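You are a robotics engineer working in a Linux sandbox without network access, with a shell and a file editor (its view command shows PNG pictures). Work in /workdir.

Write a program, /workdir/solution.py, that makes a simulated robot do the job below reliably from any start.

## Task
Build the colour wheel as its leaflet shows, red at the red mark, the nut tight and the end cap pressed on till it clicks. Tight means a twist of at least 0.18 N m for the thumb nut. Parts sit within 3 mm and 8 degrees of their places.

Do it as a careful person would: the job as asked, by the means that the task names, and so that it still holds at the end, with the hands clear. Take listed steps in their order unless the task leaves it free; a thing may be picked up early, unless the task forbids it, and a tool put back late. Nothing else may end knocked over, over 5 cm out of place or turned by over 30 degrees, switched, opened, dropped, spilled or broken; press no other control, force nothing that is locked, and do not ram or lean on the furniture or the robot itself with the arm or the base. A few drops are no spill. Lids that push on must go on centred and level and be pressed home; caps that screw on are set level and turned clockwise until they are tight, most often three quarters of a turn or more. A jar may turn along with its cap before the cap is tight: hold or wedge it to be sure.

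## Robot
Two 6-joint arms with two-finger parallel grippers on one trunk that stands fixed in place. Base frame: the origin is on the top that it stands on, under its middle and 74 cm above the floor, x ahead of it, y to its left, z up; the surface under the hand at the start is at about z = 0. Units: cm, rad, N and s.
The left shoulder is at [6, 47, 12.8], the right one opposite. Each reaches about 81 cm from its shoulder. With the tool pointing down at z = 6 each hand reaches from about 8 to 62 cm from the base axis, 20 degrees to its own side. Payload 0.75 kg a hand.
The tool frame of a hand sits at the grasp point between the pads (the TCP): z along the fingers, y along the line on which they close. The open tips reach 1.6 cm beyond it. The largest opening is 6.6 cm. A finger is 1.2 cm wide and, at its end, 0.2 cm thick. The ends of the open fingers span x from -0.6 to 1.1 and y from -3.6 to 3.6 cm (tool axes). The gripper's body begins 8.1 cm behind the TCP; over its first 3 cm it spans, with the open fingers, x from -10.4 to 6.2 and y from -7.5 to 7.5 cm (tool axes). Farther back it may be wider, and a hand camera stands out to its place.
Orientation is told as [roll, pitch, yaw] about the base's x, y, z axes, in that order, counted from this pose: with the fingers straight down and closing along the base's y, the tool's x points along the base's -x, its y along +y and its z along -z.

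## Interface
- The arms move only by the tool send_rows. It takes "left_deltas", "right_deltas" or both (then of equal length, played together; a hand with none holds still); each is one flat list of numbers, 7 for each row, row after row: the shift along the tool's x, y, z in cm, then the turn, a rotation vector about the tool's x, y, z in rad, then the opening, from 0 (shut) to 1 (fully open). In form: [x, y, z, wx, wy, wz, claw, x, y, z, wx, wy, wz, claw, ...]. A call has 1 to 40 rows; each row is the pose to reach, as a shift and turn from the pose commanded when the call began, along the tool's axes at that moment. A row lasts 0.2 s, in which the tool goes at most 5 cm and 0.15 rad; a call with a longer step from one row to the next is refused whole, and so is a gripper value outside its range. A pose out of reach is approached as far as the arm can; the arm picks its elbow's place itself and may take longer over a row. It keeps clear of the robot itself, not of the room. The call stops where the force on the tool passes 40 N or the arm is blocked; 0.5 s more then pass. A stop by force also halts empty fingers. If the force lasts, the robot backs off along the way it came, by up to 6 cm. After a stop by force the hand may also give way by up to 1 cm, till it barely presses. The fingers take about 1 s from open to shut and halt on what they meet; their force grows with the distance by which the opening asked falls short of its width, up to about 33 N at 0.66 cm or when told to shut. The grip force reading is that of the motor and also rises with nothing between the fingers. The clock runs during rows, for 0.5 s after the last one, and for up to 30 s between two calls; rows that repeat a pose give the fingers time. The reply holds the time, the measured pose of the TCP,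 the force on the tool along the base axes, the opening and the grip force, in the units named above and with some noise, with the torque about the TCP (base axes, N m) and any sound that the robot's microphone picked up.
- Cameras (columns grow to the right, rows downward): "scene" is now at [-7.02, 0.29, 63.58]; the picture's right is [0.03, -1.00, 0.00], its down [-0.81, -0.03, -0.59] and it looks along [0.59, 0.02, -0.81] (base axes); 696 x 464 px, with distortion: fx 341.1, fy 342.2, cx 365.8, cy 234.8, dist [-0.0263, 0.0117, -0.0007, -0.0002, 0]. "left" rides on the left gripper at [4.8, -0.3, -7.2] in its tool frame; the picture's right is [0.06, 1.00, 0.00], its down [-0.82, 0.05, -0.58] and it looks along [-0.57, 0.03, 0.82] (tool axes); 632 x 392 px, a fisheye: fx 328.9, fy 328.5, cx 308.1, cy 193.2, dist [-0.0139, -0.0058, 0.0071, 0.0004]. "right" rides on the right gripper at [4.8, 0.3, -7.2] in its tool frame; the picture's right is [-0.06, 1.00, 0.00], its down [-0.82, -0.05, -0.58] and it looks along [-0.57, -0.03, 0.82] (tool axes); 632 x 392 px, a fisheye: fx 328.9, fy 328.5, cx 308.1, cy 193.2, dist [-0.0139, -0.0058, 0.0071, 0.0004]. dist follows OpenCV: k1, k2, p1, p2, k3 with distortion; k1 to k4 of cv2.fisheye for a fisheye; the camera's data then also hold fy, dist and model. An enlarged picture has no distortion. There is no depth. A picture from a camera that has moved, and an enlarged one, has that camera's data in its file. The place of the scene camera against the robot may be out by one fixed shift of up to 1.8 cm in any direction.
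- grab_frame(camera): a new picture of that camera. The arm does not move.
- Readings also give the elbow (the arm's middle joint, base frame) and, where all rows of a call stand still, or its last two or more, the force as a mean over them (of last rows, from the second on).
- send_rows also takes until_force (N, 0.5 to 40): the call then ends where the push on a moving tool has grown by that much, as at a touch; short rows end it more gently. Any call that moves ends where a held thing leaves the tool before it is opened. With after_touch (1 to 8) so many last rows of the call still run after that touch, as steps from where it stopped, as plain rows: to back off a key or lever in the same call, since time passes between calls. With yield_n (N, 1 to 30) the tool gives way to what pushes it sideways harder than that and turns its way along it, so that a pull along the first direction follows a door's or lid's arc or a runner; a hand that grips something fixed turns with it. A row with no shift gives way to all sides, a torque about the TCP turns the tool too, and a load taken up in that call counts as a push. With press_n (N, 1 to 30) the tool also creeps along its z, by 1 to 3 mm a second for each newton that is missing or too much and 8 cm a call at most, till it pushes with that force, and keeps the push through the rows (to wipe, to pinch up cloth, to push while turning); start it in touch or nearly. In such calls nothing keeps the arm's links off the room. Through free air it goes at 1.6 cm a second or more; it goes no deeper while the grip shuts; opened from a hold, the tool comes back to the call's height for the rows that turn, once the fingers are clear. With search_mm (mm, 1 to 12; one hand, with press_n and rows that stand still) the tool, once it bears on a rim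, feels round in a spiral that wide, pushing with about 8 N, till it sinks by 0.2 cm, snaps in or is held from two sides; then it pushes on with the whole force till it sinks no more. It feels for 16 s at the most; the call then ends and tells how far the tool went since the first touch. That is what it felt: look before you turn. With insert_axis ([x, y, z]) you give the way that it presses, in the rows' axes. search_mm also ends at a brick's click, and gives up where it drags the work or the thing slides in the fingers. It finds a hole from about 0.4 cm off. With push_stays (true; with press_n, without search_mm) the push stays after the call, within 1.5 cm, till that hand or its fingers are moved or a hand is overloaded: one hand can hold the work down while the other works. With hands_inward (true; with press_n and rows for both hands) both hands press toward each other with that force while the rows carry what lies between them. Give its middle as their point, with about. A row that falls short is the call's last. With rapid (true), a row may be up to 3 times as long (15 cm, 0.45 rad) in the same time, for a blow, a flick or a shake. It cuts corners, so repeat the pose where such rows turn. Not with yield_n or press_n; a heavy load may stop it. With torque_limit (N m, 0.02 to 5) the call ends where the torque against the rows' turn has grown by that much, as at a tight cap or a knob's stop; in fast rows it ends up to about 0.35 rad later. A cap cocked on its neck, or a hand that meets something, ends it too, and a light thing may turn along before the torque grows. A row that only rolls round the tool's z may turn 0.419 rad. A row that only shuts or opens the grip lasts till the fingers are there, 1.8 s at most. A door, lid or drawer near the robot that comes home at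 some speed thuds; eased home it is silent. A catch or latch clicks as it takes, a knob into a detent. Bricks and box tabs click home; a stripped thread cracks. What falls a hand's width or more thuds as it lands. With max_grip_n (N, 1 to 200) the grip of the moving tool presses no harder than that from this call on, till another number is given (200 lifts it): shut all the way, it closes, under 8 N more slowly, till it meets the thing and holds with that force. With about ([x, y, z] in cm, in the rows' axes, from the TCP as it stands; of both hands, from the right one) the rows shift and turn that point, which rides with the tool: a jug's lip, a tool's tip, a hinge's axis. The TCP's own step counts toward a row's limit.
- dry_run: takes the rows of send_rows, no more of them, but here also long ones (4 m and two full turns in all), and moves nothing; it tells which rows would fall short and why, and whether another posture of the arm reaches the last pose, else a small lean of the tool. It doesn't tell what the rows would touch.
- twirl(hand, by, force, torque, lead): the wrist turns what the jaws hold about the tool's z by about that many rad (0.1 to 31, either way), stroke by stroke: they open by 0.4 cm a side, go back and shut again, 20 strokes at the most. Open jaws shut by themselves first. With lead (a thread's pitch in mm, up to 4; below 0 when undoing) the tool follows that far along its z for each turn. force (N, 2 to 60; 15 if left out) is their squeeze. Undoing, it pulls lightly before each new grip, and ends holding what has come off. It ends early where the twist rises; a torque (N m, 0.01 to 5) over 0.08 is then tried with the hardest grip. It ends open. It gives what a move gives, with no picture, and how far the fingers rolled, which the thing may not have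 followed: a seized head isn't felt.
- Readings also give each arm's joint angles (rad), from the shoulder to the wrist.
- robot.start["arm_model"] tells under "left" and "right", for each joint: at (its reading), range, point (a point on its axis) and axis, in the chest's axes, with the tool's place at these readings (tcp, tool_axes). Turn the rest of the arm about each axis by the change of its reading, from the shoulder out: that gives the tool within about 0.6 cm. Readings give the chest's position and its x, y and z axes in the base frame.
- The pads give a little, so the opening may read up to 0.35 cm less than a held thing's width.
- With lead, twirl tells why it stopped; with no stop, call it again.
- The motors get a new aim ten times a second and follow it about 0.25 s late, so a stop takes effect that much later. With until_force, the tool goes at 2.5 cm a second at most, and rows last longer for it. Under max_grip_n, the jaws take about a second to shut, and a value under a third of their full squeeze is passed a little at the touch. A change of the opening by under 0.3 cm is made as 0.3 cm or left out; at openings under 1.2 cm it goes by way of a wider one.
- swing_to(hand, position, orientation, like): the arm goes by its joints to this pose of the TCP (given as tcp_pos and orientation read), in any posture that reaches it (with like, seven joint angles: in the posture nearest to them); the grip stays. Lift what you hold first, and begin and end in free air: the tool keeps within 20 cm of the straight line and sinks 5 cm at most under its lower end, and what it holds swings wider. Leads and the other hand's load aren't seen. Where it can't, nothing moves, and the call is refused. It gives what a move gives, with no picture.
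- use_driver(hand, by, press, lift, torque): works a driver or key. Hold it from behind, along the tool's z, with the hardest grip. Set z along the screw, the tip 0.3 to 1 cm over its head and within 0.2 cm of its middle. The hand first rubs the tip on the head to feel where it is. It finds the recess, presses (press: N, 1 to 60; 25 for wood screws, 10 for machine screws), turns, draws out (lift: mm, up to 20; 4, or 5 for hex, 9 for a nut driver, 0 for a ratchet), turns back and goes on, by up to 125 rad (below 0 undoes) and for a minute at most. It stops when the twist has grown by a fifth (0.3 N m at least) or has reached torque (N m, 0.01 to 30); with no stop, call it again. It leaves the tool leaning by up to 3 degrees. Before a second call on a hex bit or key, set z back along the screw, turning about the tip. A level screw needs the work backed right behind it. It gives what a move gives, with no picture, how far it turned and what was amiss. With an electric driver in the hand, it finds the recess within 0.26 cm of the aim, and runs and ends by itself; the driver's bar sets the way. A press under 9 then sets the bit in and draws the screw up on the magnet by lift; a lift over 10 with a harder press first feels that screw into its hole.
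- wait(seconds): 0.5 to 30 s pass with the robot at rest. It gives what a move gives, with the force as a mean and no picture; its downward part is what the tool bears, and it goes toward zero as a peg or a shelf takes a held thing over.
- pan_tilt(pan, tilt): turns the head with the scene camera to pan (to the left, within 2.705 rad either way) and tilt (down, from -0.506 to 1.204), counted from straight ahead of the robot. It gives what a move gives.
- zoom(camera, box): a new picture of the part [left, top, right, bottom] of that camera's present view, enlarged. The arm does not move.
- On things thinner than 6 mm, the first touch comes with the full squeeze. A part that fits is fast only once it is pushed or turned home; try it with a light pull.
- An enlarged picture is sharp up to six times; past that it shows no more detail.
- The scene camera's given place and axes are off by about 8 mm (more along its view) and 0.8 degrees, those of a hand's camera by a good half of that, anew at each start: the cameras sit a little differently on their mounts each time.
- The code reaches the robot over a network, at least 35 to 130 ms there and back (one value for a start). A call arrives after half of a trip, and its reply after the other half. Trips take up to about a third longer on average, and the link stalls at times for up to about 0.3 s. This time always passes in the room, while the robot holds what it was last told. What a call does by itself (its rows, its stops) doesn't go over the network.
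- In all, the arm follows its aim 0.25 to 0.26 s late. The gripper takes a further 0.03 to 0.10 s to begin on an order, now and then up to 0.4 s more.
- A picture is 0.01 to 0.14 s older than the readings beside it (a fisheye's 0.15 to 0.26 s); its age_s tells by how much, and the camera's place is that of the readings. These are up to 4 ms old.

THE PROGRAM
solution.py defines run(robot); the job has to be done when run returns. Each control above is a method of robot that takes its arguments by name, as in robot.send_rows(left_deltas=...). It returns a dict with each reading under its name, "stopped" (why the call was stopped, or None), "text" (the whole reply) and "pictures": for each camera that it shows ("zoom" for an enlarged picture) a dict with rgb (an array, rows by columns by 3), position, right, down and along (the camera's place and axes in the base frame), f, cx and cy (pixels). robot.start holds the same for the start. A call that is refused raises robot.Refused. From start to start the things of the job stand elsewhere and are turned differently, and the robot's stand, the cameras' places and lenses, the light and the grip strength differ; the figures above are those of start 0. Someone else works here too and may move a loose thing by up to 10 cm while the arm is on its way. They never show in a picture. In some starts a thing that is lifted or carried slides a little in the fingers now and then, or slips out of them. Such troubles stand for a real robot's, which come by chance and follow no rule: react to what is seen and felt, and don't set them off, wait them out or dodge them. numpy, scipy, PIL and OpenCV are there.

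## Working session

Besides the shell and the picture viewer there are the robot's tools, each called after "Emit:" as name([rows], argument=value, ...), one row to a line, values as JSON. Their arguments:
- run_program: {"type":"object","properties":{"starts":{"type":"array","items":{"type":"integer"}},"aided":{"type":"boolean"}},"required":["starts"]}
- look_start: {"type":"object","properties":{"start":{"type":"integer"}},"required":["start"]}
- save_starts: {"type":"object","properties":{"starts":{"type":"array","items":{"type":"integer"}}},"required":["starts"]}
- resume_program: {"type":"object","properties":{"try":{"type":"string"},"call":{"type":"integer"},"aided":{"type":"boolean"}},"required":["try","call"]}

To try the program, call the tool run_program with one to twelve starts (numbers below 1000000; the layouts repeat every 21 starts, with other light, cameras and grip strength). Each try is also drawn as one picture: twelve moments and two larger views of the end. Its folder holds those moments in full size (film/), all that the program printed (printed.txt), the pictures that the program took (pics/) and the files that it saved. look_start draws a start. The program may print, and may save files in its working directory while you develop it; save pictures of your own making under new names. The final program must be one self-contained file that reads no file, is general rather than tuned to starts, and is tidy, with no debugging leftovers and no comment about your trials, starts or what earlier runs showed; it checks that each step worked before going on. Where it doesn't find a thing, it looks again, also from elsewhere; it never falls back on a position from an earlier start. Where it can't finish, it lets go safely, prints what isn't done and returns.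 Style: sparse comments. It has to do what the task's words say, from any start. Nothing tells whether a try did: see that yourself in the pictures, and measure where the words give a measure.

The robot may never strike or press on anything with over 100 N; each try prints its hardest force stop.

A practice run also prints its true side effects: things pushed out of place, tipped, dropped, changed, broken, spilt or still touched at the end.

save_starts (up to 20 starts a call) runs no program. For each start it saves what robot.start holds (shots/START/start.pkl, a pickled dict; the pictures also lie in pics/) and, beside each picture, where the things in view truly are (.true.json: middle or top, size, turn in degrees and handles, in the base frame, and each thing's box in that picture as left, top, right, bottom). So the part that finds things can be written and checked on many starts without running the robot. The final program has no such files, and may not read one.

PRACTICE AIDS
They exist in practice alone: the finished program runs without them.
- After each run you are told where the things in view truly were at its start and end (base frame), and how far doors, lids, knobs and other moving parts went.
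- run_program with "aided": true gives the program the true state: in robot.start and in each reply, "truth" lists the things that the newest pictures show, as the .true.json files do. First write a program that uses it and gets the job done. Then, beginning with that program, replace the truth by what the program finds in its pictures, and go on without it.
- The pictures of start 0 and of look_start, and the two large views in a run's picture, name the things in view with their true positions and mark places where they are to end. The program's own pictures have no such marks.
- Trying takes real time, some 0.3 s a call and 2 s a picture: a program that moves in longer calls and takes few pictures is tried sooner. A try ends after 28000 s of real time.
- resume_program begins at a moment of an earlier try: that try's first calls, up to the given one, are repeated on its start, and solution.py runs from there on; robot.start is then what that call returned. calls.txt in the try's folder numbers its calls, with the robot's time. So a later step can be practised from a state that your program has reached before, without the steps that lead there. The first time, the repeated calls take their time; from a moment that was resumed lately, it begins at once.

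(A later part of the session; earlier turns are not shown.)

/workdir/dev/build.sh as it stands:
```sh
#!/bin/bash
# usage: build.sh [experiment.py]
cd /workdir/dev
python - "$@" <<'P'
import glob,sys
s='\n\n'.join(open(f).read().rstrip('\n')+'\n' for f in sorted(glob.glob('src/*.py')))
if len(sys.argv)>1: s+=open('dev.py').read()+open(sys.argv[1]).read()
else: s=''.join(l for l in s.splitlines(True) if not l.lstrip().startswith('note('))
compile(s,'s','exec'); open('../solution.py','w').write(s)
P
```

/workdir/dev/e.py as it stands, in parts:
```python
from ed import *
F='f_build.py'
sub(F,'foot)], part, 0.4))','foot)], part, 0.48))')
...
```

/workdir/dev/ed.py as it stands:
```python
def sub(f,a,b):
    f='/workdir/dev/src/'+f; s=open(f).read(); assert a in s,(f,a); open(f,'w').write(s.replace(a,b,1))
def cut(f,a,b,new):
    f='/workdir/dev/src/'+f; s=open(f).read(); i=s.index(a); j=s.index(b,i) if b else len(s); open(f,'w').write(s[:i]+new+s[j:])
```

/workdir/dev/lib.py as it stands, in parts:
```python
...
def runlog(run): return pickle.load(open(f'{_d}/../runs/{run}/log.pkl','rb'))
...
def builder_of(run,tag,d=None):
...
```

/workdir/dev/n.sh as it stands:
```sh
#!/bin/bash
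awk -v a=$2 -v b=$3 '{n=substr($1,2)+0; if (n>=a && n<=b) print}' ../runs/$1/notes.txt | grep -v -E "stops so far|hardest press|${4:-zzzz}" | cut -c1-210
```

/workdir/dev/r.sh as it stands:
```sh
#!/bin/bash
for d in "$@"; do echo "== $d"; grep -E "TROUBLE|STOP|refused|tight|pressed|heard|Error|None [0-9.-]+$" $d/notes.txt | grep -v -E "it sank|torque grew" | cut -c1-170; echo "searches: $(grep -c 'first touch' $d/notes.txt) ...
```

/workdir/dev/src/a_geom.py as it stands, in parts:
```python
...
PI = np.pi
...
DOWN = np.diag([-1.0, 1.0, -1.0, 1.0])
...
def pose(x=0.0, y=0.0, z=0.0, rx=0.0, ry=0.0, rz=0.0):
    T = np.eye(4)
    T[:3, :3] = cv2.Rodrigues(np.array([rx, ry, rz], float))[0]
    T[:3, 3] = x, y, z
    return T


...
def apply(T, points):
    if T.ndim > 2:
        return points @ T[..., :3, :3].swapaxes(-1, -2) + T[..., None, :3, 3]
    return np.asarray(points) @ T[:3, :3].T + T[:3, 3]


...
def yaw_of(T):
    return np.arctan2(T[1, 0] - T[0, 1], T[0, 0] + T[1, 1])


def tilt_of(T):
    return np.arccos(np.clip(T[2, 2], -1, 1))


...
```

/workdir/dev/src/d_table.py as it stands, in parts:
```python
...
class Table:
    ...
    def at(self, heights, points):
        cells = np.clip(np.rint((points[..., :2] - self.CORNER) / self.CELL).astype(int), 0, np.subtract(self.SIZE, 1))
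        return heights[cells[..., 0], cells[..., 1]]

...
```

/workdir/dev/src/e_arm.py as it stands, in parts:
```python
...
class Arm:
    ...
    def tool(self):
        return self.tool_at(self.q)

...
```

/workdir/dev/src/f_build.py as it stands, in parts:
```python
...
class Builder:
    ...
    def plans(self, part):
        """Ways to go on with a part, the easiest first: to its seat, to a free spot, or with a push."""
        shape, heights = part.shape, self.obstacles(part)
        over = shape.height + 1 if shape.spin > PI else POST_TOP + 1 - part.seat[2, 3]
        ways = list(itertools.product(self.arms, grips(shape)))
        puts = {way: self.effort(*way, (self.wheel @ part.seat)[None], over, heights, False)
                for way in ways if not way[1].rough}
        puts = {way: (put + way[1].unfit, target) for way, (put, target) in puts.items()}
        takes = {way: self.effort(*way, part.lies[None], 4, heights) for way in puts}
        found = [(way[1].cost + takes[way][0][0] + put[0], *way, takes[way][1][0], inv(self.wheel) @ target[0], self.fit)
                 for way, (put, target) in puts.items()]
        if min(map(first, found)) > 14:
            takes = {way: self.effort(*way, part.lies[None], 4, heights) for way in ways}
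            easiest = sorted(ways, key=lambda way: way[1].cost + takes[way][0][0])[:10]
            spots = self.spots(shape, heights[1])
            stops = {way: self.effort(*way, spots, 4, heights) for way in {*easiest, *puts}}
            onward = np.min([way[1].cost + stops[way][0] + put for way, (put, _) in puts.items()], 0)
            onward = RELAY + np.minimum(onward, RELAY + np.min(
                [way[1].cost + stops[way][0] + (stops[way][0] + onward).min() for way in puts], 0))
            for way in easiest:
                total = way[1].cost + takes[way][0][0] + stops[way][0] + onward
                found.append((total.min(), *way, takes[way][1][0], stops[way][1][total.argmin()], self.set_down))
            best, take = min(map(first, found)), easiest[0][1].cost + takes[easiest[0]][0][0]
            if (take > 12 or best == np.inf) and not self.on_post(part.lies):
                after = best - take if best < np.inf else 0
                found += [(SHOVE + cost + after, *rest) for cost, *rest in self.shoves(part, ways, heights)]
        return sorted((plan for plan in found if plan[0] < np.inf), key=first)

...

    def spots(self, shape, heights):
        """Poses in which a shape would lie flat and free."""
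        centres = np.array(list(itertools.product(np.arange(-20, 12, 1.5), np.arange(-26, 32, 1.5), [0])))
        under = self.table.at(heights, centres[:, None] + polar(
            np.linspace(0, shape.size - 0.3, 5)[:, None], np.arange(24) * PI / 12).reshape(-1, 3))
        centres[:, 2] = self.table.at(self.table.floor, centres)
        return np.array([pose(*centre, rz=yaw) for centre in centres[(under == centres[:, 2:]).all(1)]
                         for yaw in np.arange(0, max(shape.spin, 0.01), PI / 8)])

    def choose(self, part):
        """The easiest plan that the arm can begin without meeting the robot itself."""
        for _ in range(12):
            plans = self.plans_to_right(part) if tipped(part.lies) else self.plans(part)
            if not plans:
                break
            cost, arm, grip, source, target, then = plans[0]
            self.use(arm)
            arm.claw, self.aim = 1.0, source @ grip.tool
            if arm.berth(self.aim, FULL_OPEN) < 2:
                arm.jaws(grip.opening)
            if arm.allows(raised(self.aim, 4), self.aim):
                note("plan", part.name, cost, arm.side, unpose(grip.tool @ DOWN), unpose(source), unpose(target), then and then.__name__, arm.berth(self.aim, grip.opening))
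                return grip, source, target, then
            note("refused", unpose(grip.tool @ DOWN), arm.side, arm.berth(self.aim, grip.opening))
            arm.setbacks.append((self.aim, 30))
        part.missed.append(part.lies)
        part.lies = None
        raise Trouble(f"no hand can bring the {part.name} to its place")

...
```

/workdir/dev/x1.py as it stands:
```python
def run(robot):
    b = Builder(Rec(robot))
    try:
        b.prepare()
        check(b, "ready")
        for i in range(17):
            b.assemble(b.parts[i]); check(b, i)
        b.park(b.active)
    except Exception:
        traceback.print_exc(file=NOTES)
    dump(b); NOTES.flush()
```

```bash
cd /workdir/dev; export OMP_NUM_THREADS=1 OPENBLAS_NUM_THREADS=1; cat > e1.py <<'P'
from ed import *
sub('f_build.py','            for way in easiest:\n                total','            for way in stops:\n                total')
sub('f_build.py','for way in {*easiest, *puts}}','for way in dict.fromkeys([*easiest, *puts])}')
cut('f_build.py','    def spots(self','    def choose','''    def spots(self, shape, heights):
        """Poses in which a shape would lie flat and free."""
        spots = np.array([pose(x, y, self.table.at(self.table.floor, np.array([x, y])))
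                          for x, y in itertools.product(np.arange(-20, 12, 2.0), np.arange(-26, 32, 2.0))])
        turns = np.array([pose(rz=yaw) for yaw in np.arange(0, max(shape.spin, 0.01), PI / 8)])
        spots = (spots[:, None] @ turns).reshape(-1, 4, 4)
        under = self.table.at(heights, apply(spots, np.vstack([shape.outline[::2], 0.5 * shape.outline[::4]])))
        return spots[(under == spots[:, 2, 3:]).all(1)]

''')
P
python e1.py; cat > p3.py <<'P'
from lib import *
for run in sys.argv[1:]:
    run=os.path.basename(run); d=runlog(run)
    for i in range(17):
        tag=i-1 if i else 'ready'
        if tag not in d['states']: continue
        b=builder_of(run,tag,d); p=b.parts[i]
        if p.lies is None: continue
        t=time.time(); out=''
        for k in range(5):
            pl=b.plans(p)
            if not pl: out+=' NONE'; break
            cost,arm,g,src,tgt,then=pl[0]
            if then==b.fit: out+=f' fit {cost:.0f}{arm.side[0]}'; break
            out+=f" [{cost:.0f}{arm.side[0]} {np.degrees(tilt_of(g.tool@DOWN)):.0f}{'P' if then is None else 'R' if g.rough else ''} ->{tgt[0,3]:.0f},{tgt[1,3]:.0f},{np.degrees(yaw_of(tgt)):.0f}]"; p.lies=tgt
        if k or cost>12: print(run,p.name[:6],out,f'{time.time()-t:.1f}s',flush=True)
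P
(python p3.py ../runs/02[45]* > /tmp/pa.txt &); python p3.py ../runs/026*; sleep 15; cat /tmp/pa.txt
```

```text
026_start13 brown   [15r 0 ->-2,-26,-45] fit 6r 1.4s
026_start13 pointe  [20l 13R ->-2,30,-45] fit 3l 0.8s
026_start14 red bl  [22r 26R ->-6,-24,-135] fit 3r 1.2s
026_start14 yellow  fit 12r 0.0s
026_start14 white   [16l 0 ->-8,12,23] fit 7r 1.0s
026_start16 red bl  fit 12r 0.0s
026_start16 yellow  [18l 0 ->-8,14,112] fit 7r 1.1s
026_start16 white   [17l 0 ->-8,12,23] fit 7r 1.3s
026_start18 red bl  [24r 26R ->-8,-24,112] fit 4r 5.9s
026_start18 yellow  [20l 11 ->-8,14,112] fit 7r 1.0s
026_start18 white   [15r 11 ->-2,-26,-135] fit 3r 0.9s
026_start19 red bl  [22r 26R ->-6,-26,135] fit 3r 1.2s
026_start19 yellow  [16l 0 ->-10,12,-90] fit 6r 1.2s
026_start19 purple  fit 22r 1.5s
026_start19 white   [15l 0 ->-10,10,-135] fit 5r 1.3s
026_start8 yellow  [16l 0 ->-10,12,-90] fit 6r 1.3s
026_start8 white   [16l 11 ->-10,10,-135] fit 5r 1.6s
024_start17 red bl  [22r 10R ->-6,-26,-45] fit 3r 1.4s
024_start17 yellow  [15l 0 ->-10,12,-23] fit 6r 1.3s
024_start17 white   [15l 0 ->-10,10,-135] fit 5r 1.5s
024_start17 pointe  [31r 26P ->15,-2,115] fit 5r 7.4s
024_start2 yellow  [26l 26R ->-8,14,90] fit 7r 1.3s
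024_start2 blue b  [35l 39P ->-26,34,-64] [24l 15R ->-8,30,45] fit 3l 9.4s
024_start2 white   [17l 0 ->-8,12,23] fit 7r 1.2s
024_start2 pointe  [18r 6R ->-2,-26,45] fit 2r 0.7s
024_start6 yellow  [21l 6R ->-10,12,-23] fit 6r 1.2s
024_start6 purple  [27r 26P ->-15,-28,-39] [27r 10R ->0,-26,45] fit 4r 8.4s
024_start6 white   [15l 0 ->-10,10,-113] fit 5r 1.2s
024_start9 yellow  [19l 0 ->-10,12,112] fit 10r 1.3s
```

```bash
cd /workdir/dev; sleep 30; tail -n +10 /tmp/pa.txt; cat drop.py x3.py; ./n.sh 027_start8 0 9999 "miss|way" | tail -30
```

```text
024_start6 purple  [27r 26P ->-15,-28,-39] [27r 10R ->0,-26,45] fit 4r 8.4s
024_start6 white   [15l 0 ->-10,10,-113] fit 5r 1.2s
024_start9 yellow  [19l 0 ->-10,12,112] fit 10r 1.3s
024_start9 blue b  [29l 26P ->-17,32,-161] fit 10l 3.4s
024_start9 purple  [20r 20 ->-10,12,-67] fit 3l 1.3s
024_start9 pointe  fit 12l 0.0s
025_start10 yellow  [16l 0 ->-8,14,-90] fit 7r 1.1s
025_start10 blue b  [26l 15R ->-4,30,-23] fit 3l 3.0s
025_start10 white   [15l 0 ->-10,10,-135] fit 5r 1.3s
025_start11 red bl  [18r 11R ->-8,-22,180] fit 3r 0.9s
025_start11 yellow  [16l 0 ->-8,14,-90] fit 7r 1.0s
025_start11 white   [16l 0 ->-8,12,23] fit 6r 1.4s
025_start12 yellow  [17l 0 ->-8,14,-90] fit 7r 1.0s
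025_start12 white   [16l 0 ->-8,12,23] fit 6r 1.4s
025_start15 yellow  [17l 0 ->-8,14,-90] fit 7r 1.2s
025_start15 blue b  [21l 20R ->-4,30,180] fit 3l 1.6s
025_start15 purple  [31r 26P ->-10,-29,-27] fit 9r 4.4s
025_start15 white   [16l 0 ->-10,10,-135] fit 6r 1.4s
025_start23 orange  fit 13r 0.0s
025_start23 yellow  [26l 26R ->-8,14,90] fit 7r 1.3s
025_start23 blue b  [29l 39P ->-24,35,-86] [18l 6R ->-2,30,-23] fit 3l 3.8s
025_start23 white   [17l 0 ->-8,12,23] fit 7r 1.1s
025_start23 pointe  [18r 6R ->-2,-26,45] fit 2r 0.7s
def drop_on_way(b, goal, share, rng):
    """Opens the jaws part of the way along."""
    arm = b.active
    old = arm.swing
    def swing(*goals):
        path = arm.route(goals)
        k = max(1, min(int(len(path) * share), len(path) - 1))
        path = path[:k + 3][:40]
        rows, last, lead = arm.rows(path)
        r = rows[arm.side + "_deltas"]
        for i in range(max(k - 2, 0), len(path)):
            r[7 * i + 6] = min(1.0, (b.held.shape.width + 1.5) / FULL_OPEN)
        arm.read(arm.robot.send_rows(**rows)); arm.claw = r[-1]; arm.slack = last + lead - arm.q
        note("DROPPED", b.held.name, apply(arm.tool, (0, 0, 0)))
        raise Trouble("dropped")
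    arm.swing = swing
    try:
        b.travel(arm, goal)
    finally:
        del arm.swing
exec(open("/workdir/dev/drop.py").read())
def run(robot):
    b = restore(Rec(robot), "026_start8", 11)
    rng = np.random.default_rng(int(time.time()))
    try:
        for i in range(12, 17):
            part = b.parts[i]
            def fit(seat):
                drop_on_way(b, b.over(seat, POST_TOP + 1), rng.uniform(0.35, 0.95), rng)
            b.fit = fit
            for _ in range(3):
                try:
                    b.attempt(part)
                except Trouble as t:
                    note("TROUBLE", t); b.recover()
                    break
        del b.fit
        b.park(b.active)
        b.whole_table(); b.close_up((0, 0), (16, 16))
        note([(t["name"], t.get("middle")) for t in LOG[-1][2].get("truth", [])])
        check(b, "dropped")
    except Exception:
        traceback.print_exc(file=NOTES)
    dump(b); NOTES.flush()
#434 plan pointer 7.62 right [  0.02   0.     1.91   0.   -11.46   0.  ] [17.08  0.01 -1.89  0.35 -0.38 93.47] [-0.   0.   3.8  0.  -0.   0. ] fit 41.31
#437 found pointer 0.9 [16.96  0.06 -1.91 -0.68  0.39 92.85]
#439 close [16.99  0.06 -1.91 -0.72  0.33 92.88] 0.95 0.83
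#445 at grip [-0.17  0.06  0.05 -0.04 -0.14 -0.33]
#446 width 1.74 26.1
#449 DROPPED pointer [ 4.38  0.06 12.37]
#449 TROUBLE dropped
#452 plan collar 3.08 right [0.3  0.   1.78 0.   0.   0.  ] [ 16.89 -12.1   -1.78  -0.03   0.01  90.22] [ 0.  -0.   4.6  0.  -0.  60. ] fit 34.34
#455 found collar 0.78 [ 16.88 -12.1   -1.75  -0.08   0.07  90.08]
#457 close [ 16.88 -12.08  -1.77  -0.07  -0.02  90.25] 0.91 0.62
#461 at grip [-0.01 -0.04  0.01 -0.05 -0.04 -0.03]
#462 width 2.04 26.0
#465 DROPPED collar [-0.01  0.42 11.23]
#465 TROUBLE dropped
#468 plan thumb nut 3.0 right [0.3 0.  2.  0.  0.  0. ] [ 18.79 -22.3   -1.78  -0.18  -0.2   90.26] [-0.   0.   5.4  0.  -0.  60. ] fit 30.12
#471 found thumb nut 0.83 [ 18.73 -22.3   -1.85  -0.21   0.28  -0.73]
#473 close [ 18.73 -22.29  -1.82  -0.3    0.45  90.31] 0.9 0.88
#476 at grip [-0.14 -0.   -0.05  0.08 -0.11 -0.04]
#477 width 2.69 25.6
#480 DROPPED thumb nut [ 6.38 -4.2  11.59]
#480 TROUBLE dropped
#485 plan end cap 5.81 left [  0.04   0.     2.08   0.   -11.46   0.  ] [16.25 25.79 -1.72 -0.12  0.18  0.07] [  0.   -0.    7.3   0.   -0.  -60. ] fit 30.03
#488 found end cap 0.88 [16.22 25.78 -1.73 -0.05  0.06  0.03]
#490 close [16.19 25.76 -1.75  0.02  0.13  0.11] 0.96 0.84
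#494 at grip [ 0.06  0.05  0.02 -0.29  0.11  0.11]
#495 width 1.4 26.3
#498 DROPPED end cap [ 1.09  0.76 12.05]
#498 TROUBLE dropped
#509 []
#509 CHECKPOINT dropped
```

```bash
cd /workdir/dev; ./build.sh x1.py; cp -r src src_031
```

```text
(no output)
```

Emit:
run_program(starts=[34,37,40,22,28,24])

```text
start 34: the program ran to its end; ended at 1149 s after 602 calls; force stops 0; side effects: none; picture: runs/031_start34/film.png
truly, at the start (base frame, cm): red colour block middle [18.2, -21.3, 1.2], turned -19.0 degrees; orange colour block middle [38.2, -40.4, 1.7], turned -30.0 degrees; yellow colour block middle [18.1, 26.4, 1.3], turned 3.0 degrees; green colour block middle [33.1, 27.9, 1.7], turned -5.0 degrees; teal colour block middle [33.4, -27.6, 1.7], turned 28.0 degrees; blue colour block middle [19.2, 34.5, 1.4], turned -56.0 degrees; purple colour block middle [21.5, -30.4, 1.7], turned -165.0 degrees; pink colour block middle [34.3, 41.2, 1.7], turned -35.0 degrees; white shade block middle [41.9, 22.3, 2.3], turned -96.0 degrees; grey shade block middle [49.0, -39.5, 2.3], turned -129.0 degrees; black shade block middle [43.5, 33.5, 2.3], turned -72.0 degrees; brown shade block middle [44.2, -21.0, 2.3], turned 28.0 degrees; wooden hub middle [35.0, 16.0, 2.8], turned 118.0 degrees; pointer middle [49.9, 3.1, 1.3], turned 84.0 degrees; steel collar middle [34.6, -17.0, 1.3], turned 155.0 degrees; thumb nut middle [40.8, -14.0, 1.6], turned -29.0 degrees
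truly, at the end (base frame, cm): red colour block middle [39.9, -0.4, 3.5], turned -90.0 degrees; orange colour block middle [37.8, -5.6, 3.5], turned -135.0 degrees; yellow colour block middle [32.6, -7.7, 3.5], turned 180.0 degrees; green colour block middle [27.5, -5.5, 3.5], turned 135.0 degrees; teal colour block middle [25.4, -0.5, 3.5], turned 90.0 degrees; blue colour block middle [27.5, 4.7, 3.5], turned 45.0 degrees; purple colour block middle [32.6, 6.8, 3.5], turned 0.0 degrees; pink colour block middle [37.8, 4.6, 3.5], turned -45.0 degrees; white shade block middle [36.1, -0.5, 4.1], turned -91.0 degrees; grey shade block middle [32.6, -3.9, 4.1], turned -180.0 degrees; black shade block middle [29.2, -0.5, 4.1], turned 90.0 degrees; brown shade block middle [32.6, 3.0, 4.1], turned 0.0 degrees; wooden hub middle [32.6, -0.4, 4.6], turned -170.0 degrees; pointer middle [32.6, -0.4, 6.9], turned -179.0 degrees; steel collar middle [32.6, -0.5, 7.7], turned 110.0 degrees; thumb nut middle [32.6, -0.5, 8.8], turned -106.0 degrees

start 37: the program ran to its end; ended at 1573 s after 805 calls; force stops 0; side effects: none; picture: runs/031_start37/film.png
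truly, at the start (base frame, cm): red colour block middle [13.0, -9.2, 0.8], turned -173.0 degrees; orange colour block middle [34.4, -43.5, 1.7], turned -7.0 degrees; yellow colour block middle [19.5, 11.9, 1.4], turned 158.0 degrees; green colour block middle [49.2, 25.0, 1.7], turned 89.0 degrees; teal colour block middle [33.5, -28.7, 1.7], turned -82.0 degrees; blue colour block middle [20.0, 24.2, 1.5], turned 97.0 degrees; purple colour block middle [14.5, -21.7, 0.8], turned -156.0 degrees; pink colour block middle [33.5, 31.3, 1.7], turned -95.0 degrees; white shade block middle [41.9, 17.3, 2.3], turned -96.0 degrees; grey shade block middle [48.2, -45.9, 2.3], turned -146.0 degrees; black shade block middle [45.5, 37.2, 2.3], turned 179.0 degrees; brown shade block middle [41.9, -26.7, 2.3], turned -83.0 degrees; wooden hub middle [47.8, 13.1, 2.8], turned -177.0 degrees; pointer middle [49.2, -4.7, 1.3], turned -87.0 degrees; steel collar middle [43.0, 10.0, 1.3], turned 43.0 degrees; thumb nut middle [49.7, -22.1, 1.6], turned 96.0 degrees
truly, at the end (base frame, cm): red colour block middle [39.6, -5.0, 3.5], turned -91.0 degrees; orange colour block middle [37.4, -10.1, 3.5], turned -136.0 degrees; yellow colour block middle [32.2, -12.1, 3.5], turned 180.0 degrees; green colour block middle [27.2, -9.9, 3.5], turned 134.0 degrees; teal colour block middle [25.2, -4.8, 3.5], turned 89.0 degrees; blue colour block middle [27.3, 0.3, 3.5], turned 44.0 degrees; purple colour block middle [32.5, 2.3, 3.5], turned -1.0 degrees; pink colour block middle [37.6, 0.1, 3.5], turned -46.0 degrees; white shade block middle [35.9, -5.0, 4.1], turned -91.0 degrees; grey shade block middle [32.3, -8.4, 4.1], turned 179.0 degrees; black shade block middle [29.0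, -4.9, 4.1], turned 89.0 degrees; brown shade block middle [32.5, -1.5, 4.1], turned -1.0 degrees; wooden hub middle [32.4, -4.9, 4.6], turned 156.0 degrees; pointer middle [32.3, -4.9, 6.9], turned -167.0 degrees; steel collar middle [32.6, -6.2, 7.6], turned 9.0 degrees; thumb nut middle [49.7, -22.1, 1.6], turned 96.0 degrees
Trying again: the fingers did not get down beside the yellow block
Trying again: the purple block slid in the fingers
Trying again: the collar is not where it was
Trying again: the collar is not where it was
Trying again: the fingers did not get down beside the collar
Trying again: the collar was not gripped
Trying again: the collar was not gripped
Trying again: the collar was not gripped
Trying again: the collar was not gripped
Trying again: the collar is not where it was
Trying again: the collar is not where it was
Trying again: the collar is not where it was
Trying again: the collar was not gripped

start 40: the program ran to its end; ended at 1242 s after 685 calls; force stops 0; side effects: none; picture: runs/031_start40/film.png
truly, at the start (base frame, cm): red colour block middle [5.4, -16.5, 0.8], turned 122.0 degrees; orange colour block middle [36.5, -39.1, 1.7], turned -11.0 degrees; yellow colour block middle [21.5, 15.8, 1.7], turned -65.0 degrees; green colour block middle [44.5, 39.1, 1.4], turned 21.0 degrees; teal colour block middle [33.5, -28.7, 1.7], turned -82.0 degrees; blue colour block middle [17.9, 28.8, 0.8], turned -71.0 degrees; purple colour block middle [19.8, -40.7, 1.4], turned -129.0 degrees; pink colour block middle [35.5, 38.4, 1.5], turned -85.0 degrees; white shade block middle [35.0, 14.1, 2.3], turned -132.0 degrees; grey shade block middle [46.2, -41.8, 2.3], turned -124.0 degrees; black shade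 block middle [46.3, 25.9, 2.3], turned -68.0 degrees; brown shade block middle [41.9, -26.7, 2.3], turned -83.0 degrees; wooden hub middle [44.2, 12.0, 2.8], turned 75.0 degrees; pointer middle [49.2, -4.7, 1.3], turned -87.0 degrees; steel collar middle [45.6, -17.5, 1.3], turned -162.0 degrees; thumb nut middle [49.3, -22.8, 1.6], turned 51.0 degrees
truly, at the end (base frame, cm): red colour block middle [39.5, -5.0, 3.5], turned -90.0 degrees; orange colour block middle [37.4, -10.1, 3.5], turned -135.0 degrees; yellow colour block middle [32.3, -12.2, 3.5], turned -180.0 degrees; green colour block middle [27.1, -10.1, 3.5], turned 135.0 degrees; teal colour block middle [25.0, -5.0, 3.5], turned 90.0 degrees; blue colour block middle [27.2, 0.1, 3.5], turned 45.0 degrees; purple colour block middle [32.3, 2.3, 3.5], turned 0.0 degrees; pink colour block middle [37.4, 0.2, 3.5], turned -45.0 degrees; white shade block middle [35.8, -5.0, 4.1], turned -90.0 degrees; grey shade block middle [32.3, -8.5, 4.1], turned -180.0 degrees; black shade block middle [28.8, -5.0, 4.1], turned 90.0 degrees; brown shade block middle [32.2, -1.5, 4.1], turned 0.0 degrees; wooden hub middle [32.3, -4.9, 4.6], turned 60.0 degrees; pointer middle [32.3, -5.0, 6.9], turned 179.0 degrees; steel collar middle [32.3, -5.0, 7.7], turned 136.0 degrees; thumb nut middle [32.3, -5.0, 8.8], turned -21.0 degrees
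Trying again: the fingers did not get down beside the blue block

start 22: the program ran to its end; ended at 1275 s after 728 calls; force stops 0; side effects: none; picture: runs/031_start22/film.png
truly, at the start (base frame, cm): red colour block middle [13.9, -8.6, 0.8], turned -101.0 degrees; orange colour block middle [33.3, -44.5, 1.7], turned -17.0 degrees; yellow colour block middle [18.5, 16.8, 1.3], turned 1.0 degrees; green colour block middle [45.2, 35.9, 1.7], turned -16.0 degrees; teal colour block middle [33.5, -28.7, 1.7], turned -82.0 degrees; blue colour block middle [12.7, 2.3, 0.8], turned 67.0 degrees; purple colour block middle [21.7, -38.4, 1.7], turned -131.0 degrees; pink colour block middle [33.6, 37.9, 1.7], turned 144.0 degrees; white shade block middle [41.9, 17.3, 2.3], turned -96.0 degrees; grey shade block middle [48.9, -37.5, 2.3], turned 146.0 degrees; black shade block middle [43.4, 27.6, 2.3], turned 48.0 degrees; brown shade block middle [41.9, -26.7, 2.3], turned -83.0 degrees; wooden hub middle [34.4, -19.7, 2.8], turned 152.0 degrees; pointer middle [46.6, -6.6, 1.3], turned 98.0 degrees; steel collar middle [51.6, -13.6, 1.3], turned -165.0 degrees; thumb nut middle [49.7, -25.2, 1.6], turned -90.0 degrees
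truly, at the end (base frame, cm): red colour block middle [39.6, -5.0, 3.5], turned -90.0 degrees; orange colour block middle [37.4, -10.0, 3.5], turned -135.0 degrees; yellow colour block middle [32.2, -12.1, 3.5], turned 180.0 degrees; green colour block middle [27.1, -10.0, 3.5], turned 134.0 degrees; teal colour block middle [25.1, -4.8, 3.5], turned 89.0 degrees; blue colour block middle [27.2, 0.3, 3.5], turned 45.0 degrees; purple colour block middle [32.3, 2.3, 3.5], turned -1.0 degrees; pink colour block middle [37.5, 0.2, 3.5], turned -45.0 degrees; white shade block middle [35.8, -5.0, 4.1], turned -90.0 degrees; grey shade block middle [32.2, -8.4, 4.1], turned 180.0 degrees; black shade block middle [28.8, -4.9, 4.1], turned 90.0 degrees; brown shade block middle [32.3, -1.5, 4.1], turned 0.0 degrees; wooden hub middle [32.3, -4.9, 4.6], turned -177.0 degrees; pointer middle [32.3, -4.9, 6.9], turned -1.0 degrees; steel collar middle [32.3, -4.9, 7.7], turned 165.0 degrees; thumb nut middle [32.3, -4.9, 8.8], turned -148.0 degrees
Trying again: the white block slid in the fingers

start 28: the program ran to its end; ended at 1243 s after 722 calls; force stops 0; side effects: none; picture: runs/031_start28/film.png
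truly, at the start (base frame, cm): red colour block middle [18.6, -38.3, 1.3], turned 114.0 degrees; orange colour block middle [42.3, -36.2, 1.7], turned -48.0 degrees; yellow colour block middle [24.9, 31.5, 1.7], turned 5.0 degrees; green colour block middle [33.5, 19.3, 1.7], turned -80.0 degrees; teal colour block middle [33.5, -28.7, 1.7], turned -82.0 degrees; blue colour block middle [9.8, 21.8, 0.8], turned 76.0 degrees; purple colour block middle [7.9, -12.9, 0.8], turned -120.0 degrees; pink colour block middle [40.1, 28.3, 1.7], turned -90.0 degrees; white shade block middle [41.3, 15.2, 2.3], turned -109.0 degrees; grey shade block middle [42.9, -45.6, 2.3], turned -93.0 degrees; black shade block middle [48.0, 27.8, 2.3], turned 69.0 degrees; brown shade block middle [43.3, -22.2, 2.3], turned -109.0 degrees; wooden hub middle [50.0, 11.3, 2.8], turned 89.0 degrees; pointer middle [49.2, -4.7, 1.3], turned -87.0 degrees; steel collar middle [51.8, -17.7, 1.3], turned 121.0 degrees; thumb nut middle [49.7, -25.2, 1.6], turned -90.0 degrees
truly, at the end (base frame, cm): red colour block middle [39.5, -5.3, 3.5], turned -90.0 degrees; orange colour block middle [37.3, -10.4, 3.5], turned -135.0 degrees; yellow colour block middle [32.2, -12.5, 3.5], turned 180.0 degrees; green colour block middle [27.1, -10.4, 3.5], turned 135.0 degrees; teal colour block middle [25.0, -5.3, 3.5], turned 90.0 degrees; blue colour block middle [27.2, -0.2, 3.5], turned 45.0 degrees; purple colour block middle [32.3, 1.9, 3.5], turned 0.0 degrees; pink colour block middle [37.4, -0.2, 3.5], turned -45.0 degrees; white shade block middle [35.7, -5.3, 4.1], turned -90.0 degrees; grey shade block middle [32.3, -8.8, 4.1], turned -179.0 degrees; black shade block middle [28.8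, -5.3, 4.1], turned 90.0 degrees; brown shade block middle [32.3, -1.8, 4.1], turned 0.0 degrees; wooden hub middle [32.3, -5.3, 4.6], turned 90.0 degrees; pointer middle [32.2, -5.3, 6.9], turned 179.0 degrees; steel collar middle [32.2, -5.3, 7.7], turned 92.0 degrees; thumb nut middle [32.2, -5.3, 8.8], turned -148.0 degrees

start 24: the program ran to its end; ended at 1282 s after 696 calls; force stops 0; side effects: none; picture: runs/031_start24/film.png
truly, at the start (base frame, cm): red colour block middle [18.8, -26.9, 1.3], turned 52.0 degrees; orange colour block middle [33.5, -40.7, 1.7], turned -100.0 degrees; yellow colour block middle [10.6, 3.9, 0.8], turned 59.0 degrees; green colour block middle [49.5, 30.4, 1.7], turned 12.0 degrees; teal colour block middle [33.5, -28.7, 1.7], turned -82.0 degrees; blue colour block middle [22.9, 29.7, 1.7], turned -71.0 degrees; purple colour block middle [25.5, -40.7, 1.7], turned -85.0 degrees; pink colour block middle [40.5, 37.5, 1.7], turned 67.0 degrees; white shade block middle [41.9, 17.3, 2.3], turned -96.0 degrees; grey shade block middle [43.5, -36.8, 2.3], turned -62.0 degrees; black shade block middle [33.7, 19.8, 2.3], turned 151.0 degrees; brown shade block middle [41.9, -26.7, 2.3], turned -83.0 degrees; wooden hub middle [49.4, 13.8, 2.8], turned 66.0 degrees; pointer middle [49.2, -4.7, 1.3], turned -87.0 degrees; steel collar middle [50.6, 6.2, 1.3], turned 93.0 degrees; thumb nut middle [50.5, -15.7, 1.6], turned -95.0 degrees
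truly, at the end (base frame, cm): red colour block middle [39.7, -4.8, 3.5], turned -91.0 degrees; orange colour block middle [37.5, -9.8, 3.5], turned -136.0 degrees; yellow colour block middle [32.4, -11.9, 3.5], turned 179.0 degrees; green colour block middle [27.3, -9.7, 3.5], turned 134.0 degrees; teal colour block middle [25.3, -4.5, 3.5], turned 88.0 degrees; blue colour block middle [27.5, 0.6, 3.5], turned 45.0 degrees; purple colour block middle [32.7, 2.6, 3.5], turned -1.0 degrees; pink colour block middle [37.8, 0.4, 3.5], turned -47.0 degrees; white shade block middle [36.0, -4.7, 4.1], turned -92.0 degrees; grey shade block middle [32.5, -8.1, 4.1], turned 179.0 degrees; black shade block middle [29.1, -4.6, 4.1], turned 89.0 degrees; brown shade block middle [32.6, -1.2, 4.1], turned -1.0 degrees; wooden hub middle [32.6, -4.6, 4.6], turned 11.0 degrees; pointer middle [32.6, -4.7, 6.9], turned 179.0 degrees; steel collar middle [32.6, -4.6, 7.7], turned 46.0 degrees; thumb nut middle [32.5, -4.6, 8.8], turned -154.0 degrees
```

```bash
cd /workdir/dev; ./r.sh ../runs/031*; grep -n "CHECKPOINT 13" ../runs/031_start37/notes.txt; awk '/CHECKPOINT 13/{f=1} f' ../runs/031_start37/notes.txt | grep -v -E "miss|way|stops so far|hardest" | cut -c1-200 | head -120
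```

```text
== ../runs/031_start22
#378 TROUBLE the white block slid in the fingers
#684 tight [0.0, 0.21, 0.23, 0.41] 0.11 [ 0.05  0.07 -0.01]
#707 TEXT heard: snap
#722 pressed [ 0.14  0.09 -0.04 -0.17 -0.21 -0.43] [1.8, 2.8, 13.2] 0.0
searches: 3
== ../runs/031_start24
#454 STOP stopped in row 3 (left hand): the force on the tool changed by as much as was asked; the commanded pose now lies on the row's line, as far along as the tool got
#463 STOP stopped in row 3 (left hand): the force on the tool changed by as much as was asked; the commanded pose now lies on the row's line, as far along as the tool got
#650 tight [0.0, -0.1, 0.18, 0.32, 0.3] 0.1 [0.01 0.04 0.13]
#677 TEXT heard: snap
#690 pressed [-0.06  0.19 -0.18 -0.36  0.03 -0.07] [-3.5, -5.1, 11.6] 0.0
searches: 8
== ../runs/031_start28
#40 plan red block 28.81 right [ -4.44  -1.33   2.01  11.3   11.21 -89.9 ] [-13.68 -33.64  -2.1  -10.51  -9.49 113.37] [-16.24 -28.25  -2.46 -11.05  -9.18 118.02] None 1.
#51 plan red block 29.08 right [ -4.44  -1.33   2.01  11.3   11.21 -89.9 ] [-13.68 -33.63  -2.08 -10.77  -9.83 113.42] [-16.25 -28.23  -2.44 -11.33  -9.52 118.07] None 1.
#502 STOP stopped in row 3 (left hand): the force on the tool changed by as much as was asked; the commanded pose now lies on the row's line, as far along as the tool got
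#680 tight [0.0, 0.27, 0.42] 0.13 [0.03 0.03 0.01]
#716 TEXT heard: snap
#716 pressed [-0.01 -0.09  0.    0.09  0.18 -0.1 ] [-1.1, 0.7, 14.3] 0.0
searches: 1
== ../runs/031_start34
#559 tight [0.0, -0.13, -0.08, 0.37] 0.11 [0.02 0.07 0.1 ]
#583 TEXT heard: snap
#596 pressed [ 0.05 -0.16  0.03  0.23  0.22 -0.03] [-2.9, 3.1, 13.5] 0.0
searches: 6
== ../runs/031_start37
#123 TROUBLE the fingers did not get down beside the yellow block
#249 TROUBLE the purple block slid in the fingers
#318 STOP stopped in row 3 (left hand): the force on the tool changed by as much as was asked; the commanded pose now lies on the row's line, as far along as the tool got
#503 STOP stopped in row 3 (left hand): the force on the tool changed by as much as was asked; the commanded pose now lies on the row's line, as far along as the tool got
#594 TROUBLE the collar is not where it was
#613 TROUBLE the collar is not where it was
#642 TROUBLE the fingers did not get down beside the collar
#658 TROUBLE the collar was not gripped
#681 TROUBLE the collar was not gripped
#705 TROUBLE the collar was not gripped
#734 TROUBLE the collar was not gripped
#753 TROUBLE the collar is not where it was
#768 TROUBLE the collar is not where it was
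#785 TROUBLE the collar is not where it was
#805 TROUBLE the collar was not gripped
searches: 7
== ../runs/031_start40
#222 TROUBLE the fingers did not get down beside the blue block
#644 tight [0.0, -0.07, -0.12, 0.13, 0.27, 0.39] 0.12 [0.02 0.06 0.11]
#679 TEXT heard: snap
#679 pressed [-0.22  0.07 -0.04 -0.36 -0.01  0.51] [-0.9, -4.4, 13.1] 0.0
searches: 2
452:#554 CHECKPOINT 13
#554 CHECKPOINT 13
#557 plan collar 6.46 left [  0.02   0.     1.91   0.   -11.46   0.  ] [ 10.79  14.71  -1.8    0.02  -0.26 -44.93] [ -0.    0.    4.6   0.    0.  -60. ] fit 32.29
#560 found collar 0.89 [ 10.8   14.74  -1.82   0.03   0.11 -44.45]
#562 close [ 10.8   14.77  -1.82  -0.11   0.1  -44.93] 0.9 0.85
#565 at grip [-0.01 -0.01  0.1  -0.19  0.03 -0.06] 2.7
#566 width 2.11 19.7
#570 hold [ 0.05 -0.    0.03  0.27  0.26 -0.  ] 0.87 54
#570 wheel [ 0.46 -0.8  -0.06 -0.03  0.11 -0.98] 0.85 201
#575 aimed [ 0.05 -0.05  8.8   0.2  -0.22 -0.21]
#576 in [ 0.26 -0.04  8.21  0.28 -1.14 -0.23] [6.9, -14.2, 5.0]
#577 STOP stopped in row 2 (left hand): it sank and bears again, or is held from two sides; the commanded pose is now the measured one
#577 TEXT the left tool went since the first touch: [0.03, 0.01, -0.72]
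#577 searched [ 0.31 -0.03  7.49  0.36 -2.63 -0.37] [2.3, -3.4, 2.9]
#578 slid [ 1.07 -0.08  7.22 -0.17 -3.54  0.05] [-4.1, 8.5, 5.3]
#579 slid [ 0.36 -0.11  4.95  0.12 -1.14 -0.26] [4.0, -10.0, 9.0]
#580 slid [ 0.24 -0.16  4.89 -0.39 -0.85  0.17] [6.2, -14.9, 10.6]
#581 slid [ 0.19 -0.19  4.88 -0.22 -0.96 -0.09] [4.3, -10.8, 10.8]
#582 slid [ 0.14 -0.19  4.84 -0.2  -0.5  -0.47] [-1.2, -1.5, 6.2]
#583 slid [ 0.13 -0.2   4.83 -0.21 -0.56 -0.19] [1.5, -4.6, 10.5]
#584 slid [ 0.12 -0.2   4.83 -0.2  -0.56 -0.31] [2.9, -6.7, 11.3]
#588 wheel [ 0.75 -1.08 -0.08 -0.03  0.11 -0.89] 0.19 55
#588 wheel [ 0.24 -0.17 -0.04  0.07  0.13 -1.1 ] 0.8 242
#588 on wheel collar [-0.24  0.18 -0.2  -0.78 -0.54  0.02] 0.4 0.3
#591 plan collar 3.16 right [0.3  0.   1.78 0.   0.   0.  ] [ 0.48 -1.28  4.77 -0.55  0.33 58.71] [-0.  -0.   4.6 -0.  -0.  60. ] fit 33.89
#594 found collar 0.36 [ 0.4  -1.49  4.59 -0.54  0.12 58.24]
#594 TROUBLE the collar is not where it was
#599 follow [ 0.13 -0.13  0.13  0.31  0.03 -0.89] 0.81
#605 found collar 0.53 [ -0.35 -43.52  -1.05 -88.7  -94.21  53.84]
#606 plan collar 3.28 right [  0.85   0.     1.38  86.3    0.   157.96] [  -1.04  -43.56   -1.46  -87.89   -2.55 -153.62] [   0.   -26.    -1.8   -0.    -0.  -150. ] set_down 10.25
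#609 found collar 0.53 [   2.4   -42.57   -1.62    0.17 -128.48  125.99]
#610 plan collar 3.55 right [  1.08   0.     1.09 108.93   0.   143.3 ] [  2.41 -43.37  -1.63 -68.59 -68.22 -69.52] [   2.   -26.    -1.8   -0.    -0.  -150. ] set_down 9.51
#613 found collar 0.46 [   5.04  -42.66   -1.51   -1.57  126.59 -126.58]
#613 TROUBLE the collar is not where it was
#618 follow [ 0.13 -0.13  0.13  0.32  0.05 -0.91] 0.81
#624 found collar 0.43 [21.74 41.41 -2.56 -6.52 21.31 -0.11]
#627 plan collar 45.34 left [ -0.67   0.     1.95   0.   -35.52   0.  ] [21.74 41.41 -2.56 -6.52 21.31 -0.11] [ -8.   10.   -1.8  -0.   -0.  -90. ] set_down 28.62
#630 found collar 0.68 [ 19.61  42.64  -1.6  -82.88   0.12  -0.13]
#631 plan collar 3.76 left [  1.08   0.     1.09 108.93   0.   143.3 ] [ 19.61  42.64  -1.6  -58.57 -72.09 -81.84] [ 10.   30.   -1.8   0.    0.  150. ] set_down 25.51
#634 found collar 0.67 [  17.08   43.39   -1.6     0.4  -137.44  116.01]
#636 close [ 17.1   42.54  -1.74 -54.16 -66.3  -85.31] 0.62 0.87
#641 at grip [ 0.03 -0.32 -0.39  0.41 -0.07 -0.  ] 14.7
#642 TROUBLE the fingers did not get down beside the collar
#646 plan collar 3.33 left [  0.97   0.     1.24  97.89   0.   151.05] [ 17.1   42.54  -1.74 -54.18 -66.28 -85.28] [ 10.   30.   -1.8   0.    0.  150. ] set_down 23.1
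#649 found collar 0.67 [ 19.49  42.55  -1.59 -80.44  -0.35   0.35]
#651 close [ 19.55  42.6   -1.59 -57.32 -70.54 -82.94] 0.45 0.89
#656 at grip [ 0.11 -0.11 -0.19  0.29  0.09  0.03] 11.4
#658 width 0.0 14.9
#658 TROUBLE the collar was not gripped
#663 follow [ 0.14 -0.14  0.12  0.25 -0.02 -0.87] 0.81
#669 found collar 0.52 [ 22.45  41.37  -1.06 -92.93 -94.9   50.23]
#670 plan collar 11.84 left [  1.5   -0.3    0.4  -69.28  69.28 -69.28] [  22.45   41.37   -1.06    1.31 -124.35    0.89] [ 10.   30.   -1.8   0.    0.  135. ] set_down 26.01
#673 found collar 0.82 [  22.01   41.37   -0.97   -0.09 -118.67   -0.81]
#675 close [  21.96   41.55   -1.01    0.93 -118.84   -0.43] 0.81 0.92
#680 at grip [ 0.07 -0.08  0.05  0.25  0.1  -0.31] 3.1
#681 width 0.0 15.0
#681 TROUBLE the collar was not gripped
#686 follow [ 0.12 -0.13  0.13  0.37  0.17 -0.89] 0.81
#692 found collar 0.51 [ 22.44  41.36  -1.06 -92.86 -95.03  50.07]
#693 plan collar 11.95 left [  1.5   -0.3    0.4  -69.28  69.28 -69.28] [  21.78   41.34   -1.51  -83.35   -0.97 -158.22] [ 10.   30.   -1.8   0.    0.  135. ] set_down 25.13
#697 found collar 0.67 [  21.44   41.26   -1.5  -101.17    0.46 -148.5 ]
#699 close [  21.84   41.25   -1.48 -104.4     1.21 -146.57] 0.74 0.9
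#704 at grip [-0.12 -0.   -0.03 -0.08 -0.12 -0.3 ] 3.0
#705 width 0.0 15.8
#705 TROUBLE the collar was not gripped
#710 follow [ 0.14 -0.14  0.12  0.31 -0.02 -0.93] 0.82
#716 found collar 0.53 [ -0.39 -43.61  -0.98 -87.09 -94.55  57.28]
#719 plan collar 3.29 right [  0.85   0.     1.38  86.3    0.   157.96] [  -1.09  -43.69   -1.37  -89.55   -5.89 -151.35] [   0.   -26.    -1.8   -0.    -0.  -150. ] set_down 10.61
#722 found collar 0.61 [   2.04  -42.54   -1.64   -0.22 -130.34  123.72]
#723 plan collar 3.62 right [ 1.5   0.3   0.4  69.28 69.28 69.28] [  2.04 -43.34  -1.68 -67.52 -66.59 -70.54] [   2.   -26.    -1.8   -0.    -0.  -120. ] set_down 12.16
#726 found collar 0.59 [  1.82 -43.4   -1.74 -69.2  -68.57 -69.19]
#728 close [  1.9  -43.35  -1.74 -69.36 -68.68 -69.13] 0.52 0.67
#733 at grip [-0.03  0.1  -0.02 -0.18 -0.24 -0.08] 6.5
#734 width 0.0 14.9
#734 TROUBLE the collar was not gripped
#739 follow [ 0.14 -0.14  0.13  0.31 -0.02 -0.93] 0.82
#745 found collar 0.44 [  0.23 -44.67  -1.55 -65.39 -76.84  75.75]
#746 plan collar 3.64 right [  1.08   0.     1.09 108.93   0.   143.3 ] [  -0.56  -44.8    -1.56 -121.37  -10.15 -123.48] [   2.   -26.    -1.8   -0.    -0.  -150. ] set_down 12.66
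#749 found collar 0.51 [  -1.71  -42.56   -1.66   -1.46  131.95 -121.5 ]
#750 plan collar 3.53 right [  1.08   0.     1.09 108.93   0.   143.3 ] [ -1.7  -43.36  -1.73 -62.63 -69.81 -74.5 ] [   0.   -26.    -1.8   -0.    -0.  -150. ] set_down 4.51
#753 found collar 0.39 [ -1.49 -43.26  -1.85 -58.43 -63.71 -78.61]
#753 TROUBLE the collar is not where it was
#758 follow [ 0.13 -0.13  0.13  0.31  0.06 -0.95] 0.82
#764 found collar 0.55 [ -0.28 -43.44  -1.16 -88.41 -94.19  55.08]
#765 plan collar 3.27 right [  0.85   0.     1.38  86.3    0.   157.96] [  -0.97  -43.49   -1.56  -88.51   -3.83 -153.07] [   0.   -26.    -1.8   -0.    -0.  -150. ] set_down 10.37
#768 found collar 0.45 [   0.98  -45.96   -1.67  -47.12 -104.21   95.38]
#768 TROUBLE the collar is not where it was
#773 follow [ 0.13 -0.14  0.13  0.37  0.01 -0.87] 0.81
#779 found collar 0.44 [ 22.09  22.68  -0.66 -70.15 -73.06  69.58]
#782 plan collar 3.62 left [ 1.22  0.    0.7   0.   65.89  0.  ] [ 22.09  22.68  -0.66   1.88 -92.75   1.74] [10.  24.  -1.8  0.   0.  75. ] set_down 34.22
#785 found collar 0.31 [ 21.34  18.35  -0.71 -71.51  60.67 -63.53]
#785 TROUBLE the collar is not where it was
#790 follow [ 0.13 -0.14  0.13  0.3  -0.   -0.88] 0.82
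#796 found collar 0.48 [ 22.12  22.68  -0.62 -67.47 -71.89  71.98]
#797 plan collar 3.74 left [  0.97   0.     1.24  97.89   0.   151.05] [ 22.12  22.68  -0.62   2.85 -89.89   2.84] [ 10.   24.   -1.8   0.    0.  135. ] set_down 33.4
#800 found collar 0.62 [ 22.66  23.04  -0.53  -0.22 -94.97  -0.53]
#802 close [ 22.71  23.09  -0.53  -0.18 -94.56  -0.44] 0.82 0.92
#804 at grip [-0.14 -0.04 -0.04  0.09  0.03 -0.22] 1.7
#805 width 0.0 14.7
#805 TROUBLE the collar was not gripped
Traceback (most recent call last):
  File "solution.py", line 1915, in run
    b.assemble(b.parts[i]); check(b, i)
    ~~~~~~~~~~^^^^^^^^^^^^
  File "solution.py", line 1791, in assemble
    raise Trouble(f"the {part.name} could not be fitted")
<run_path>.Trouble: the collar could not be fitted
```

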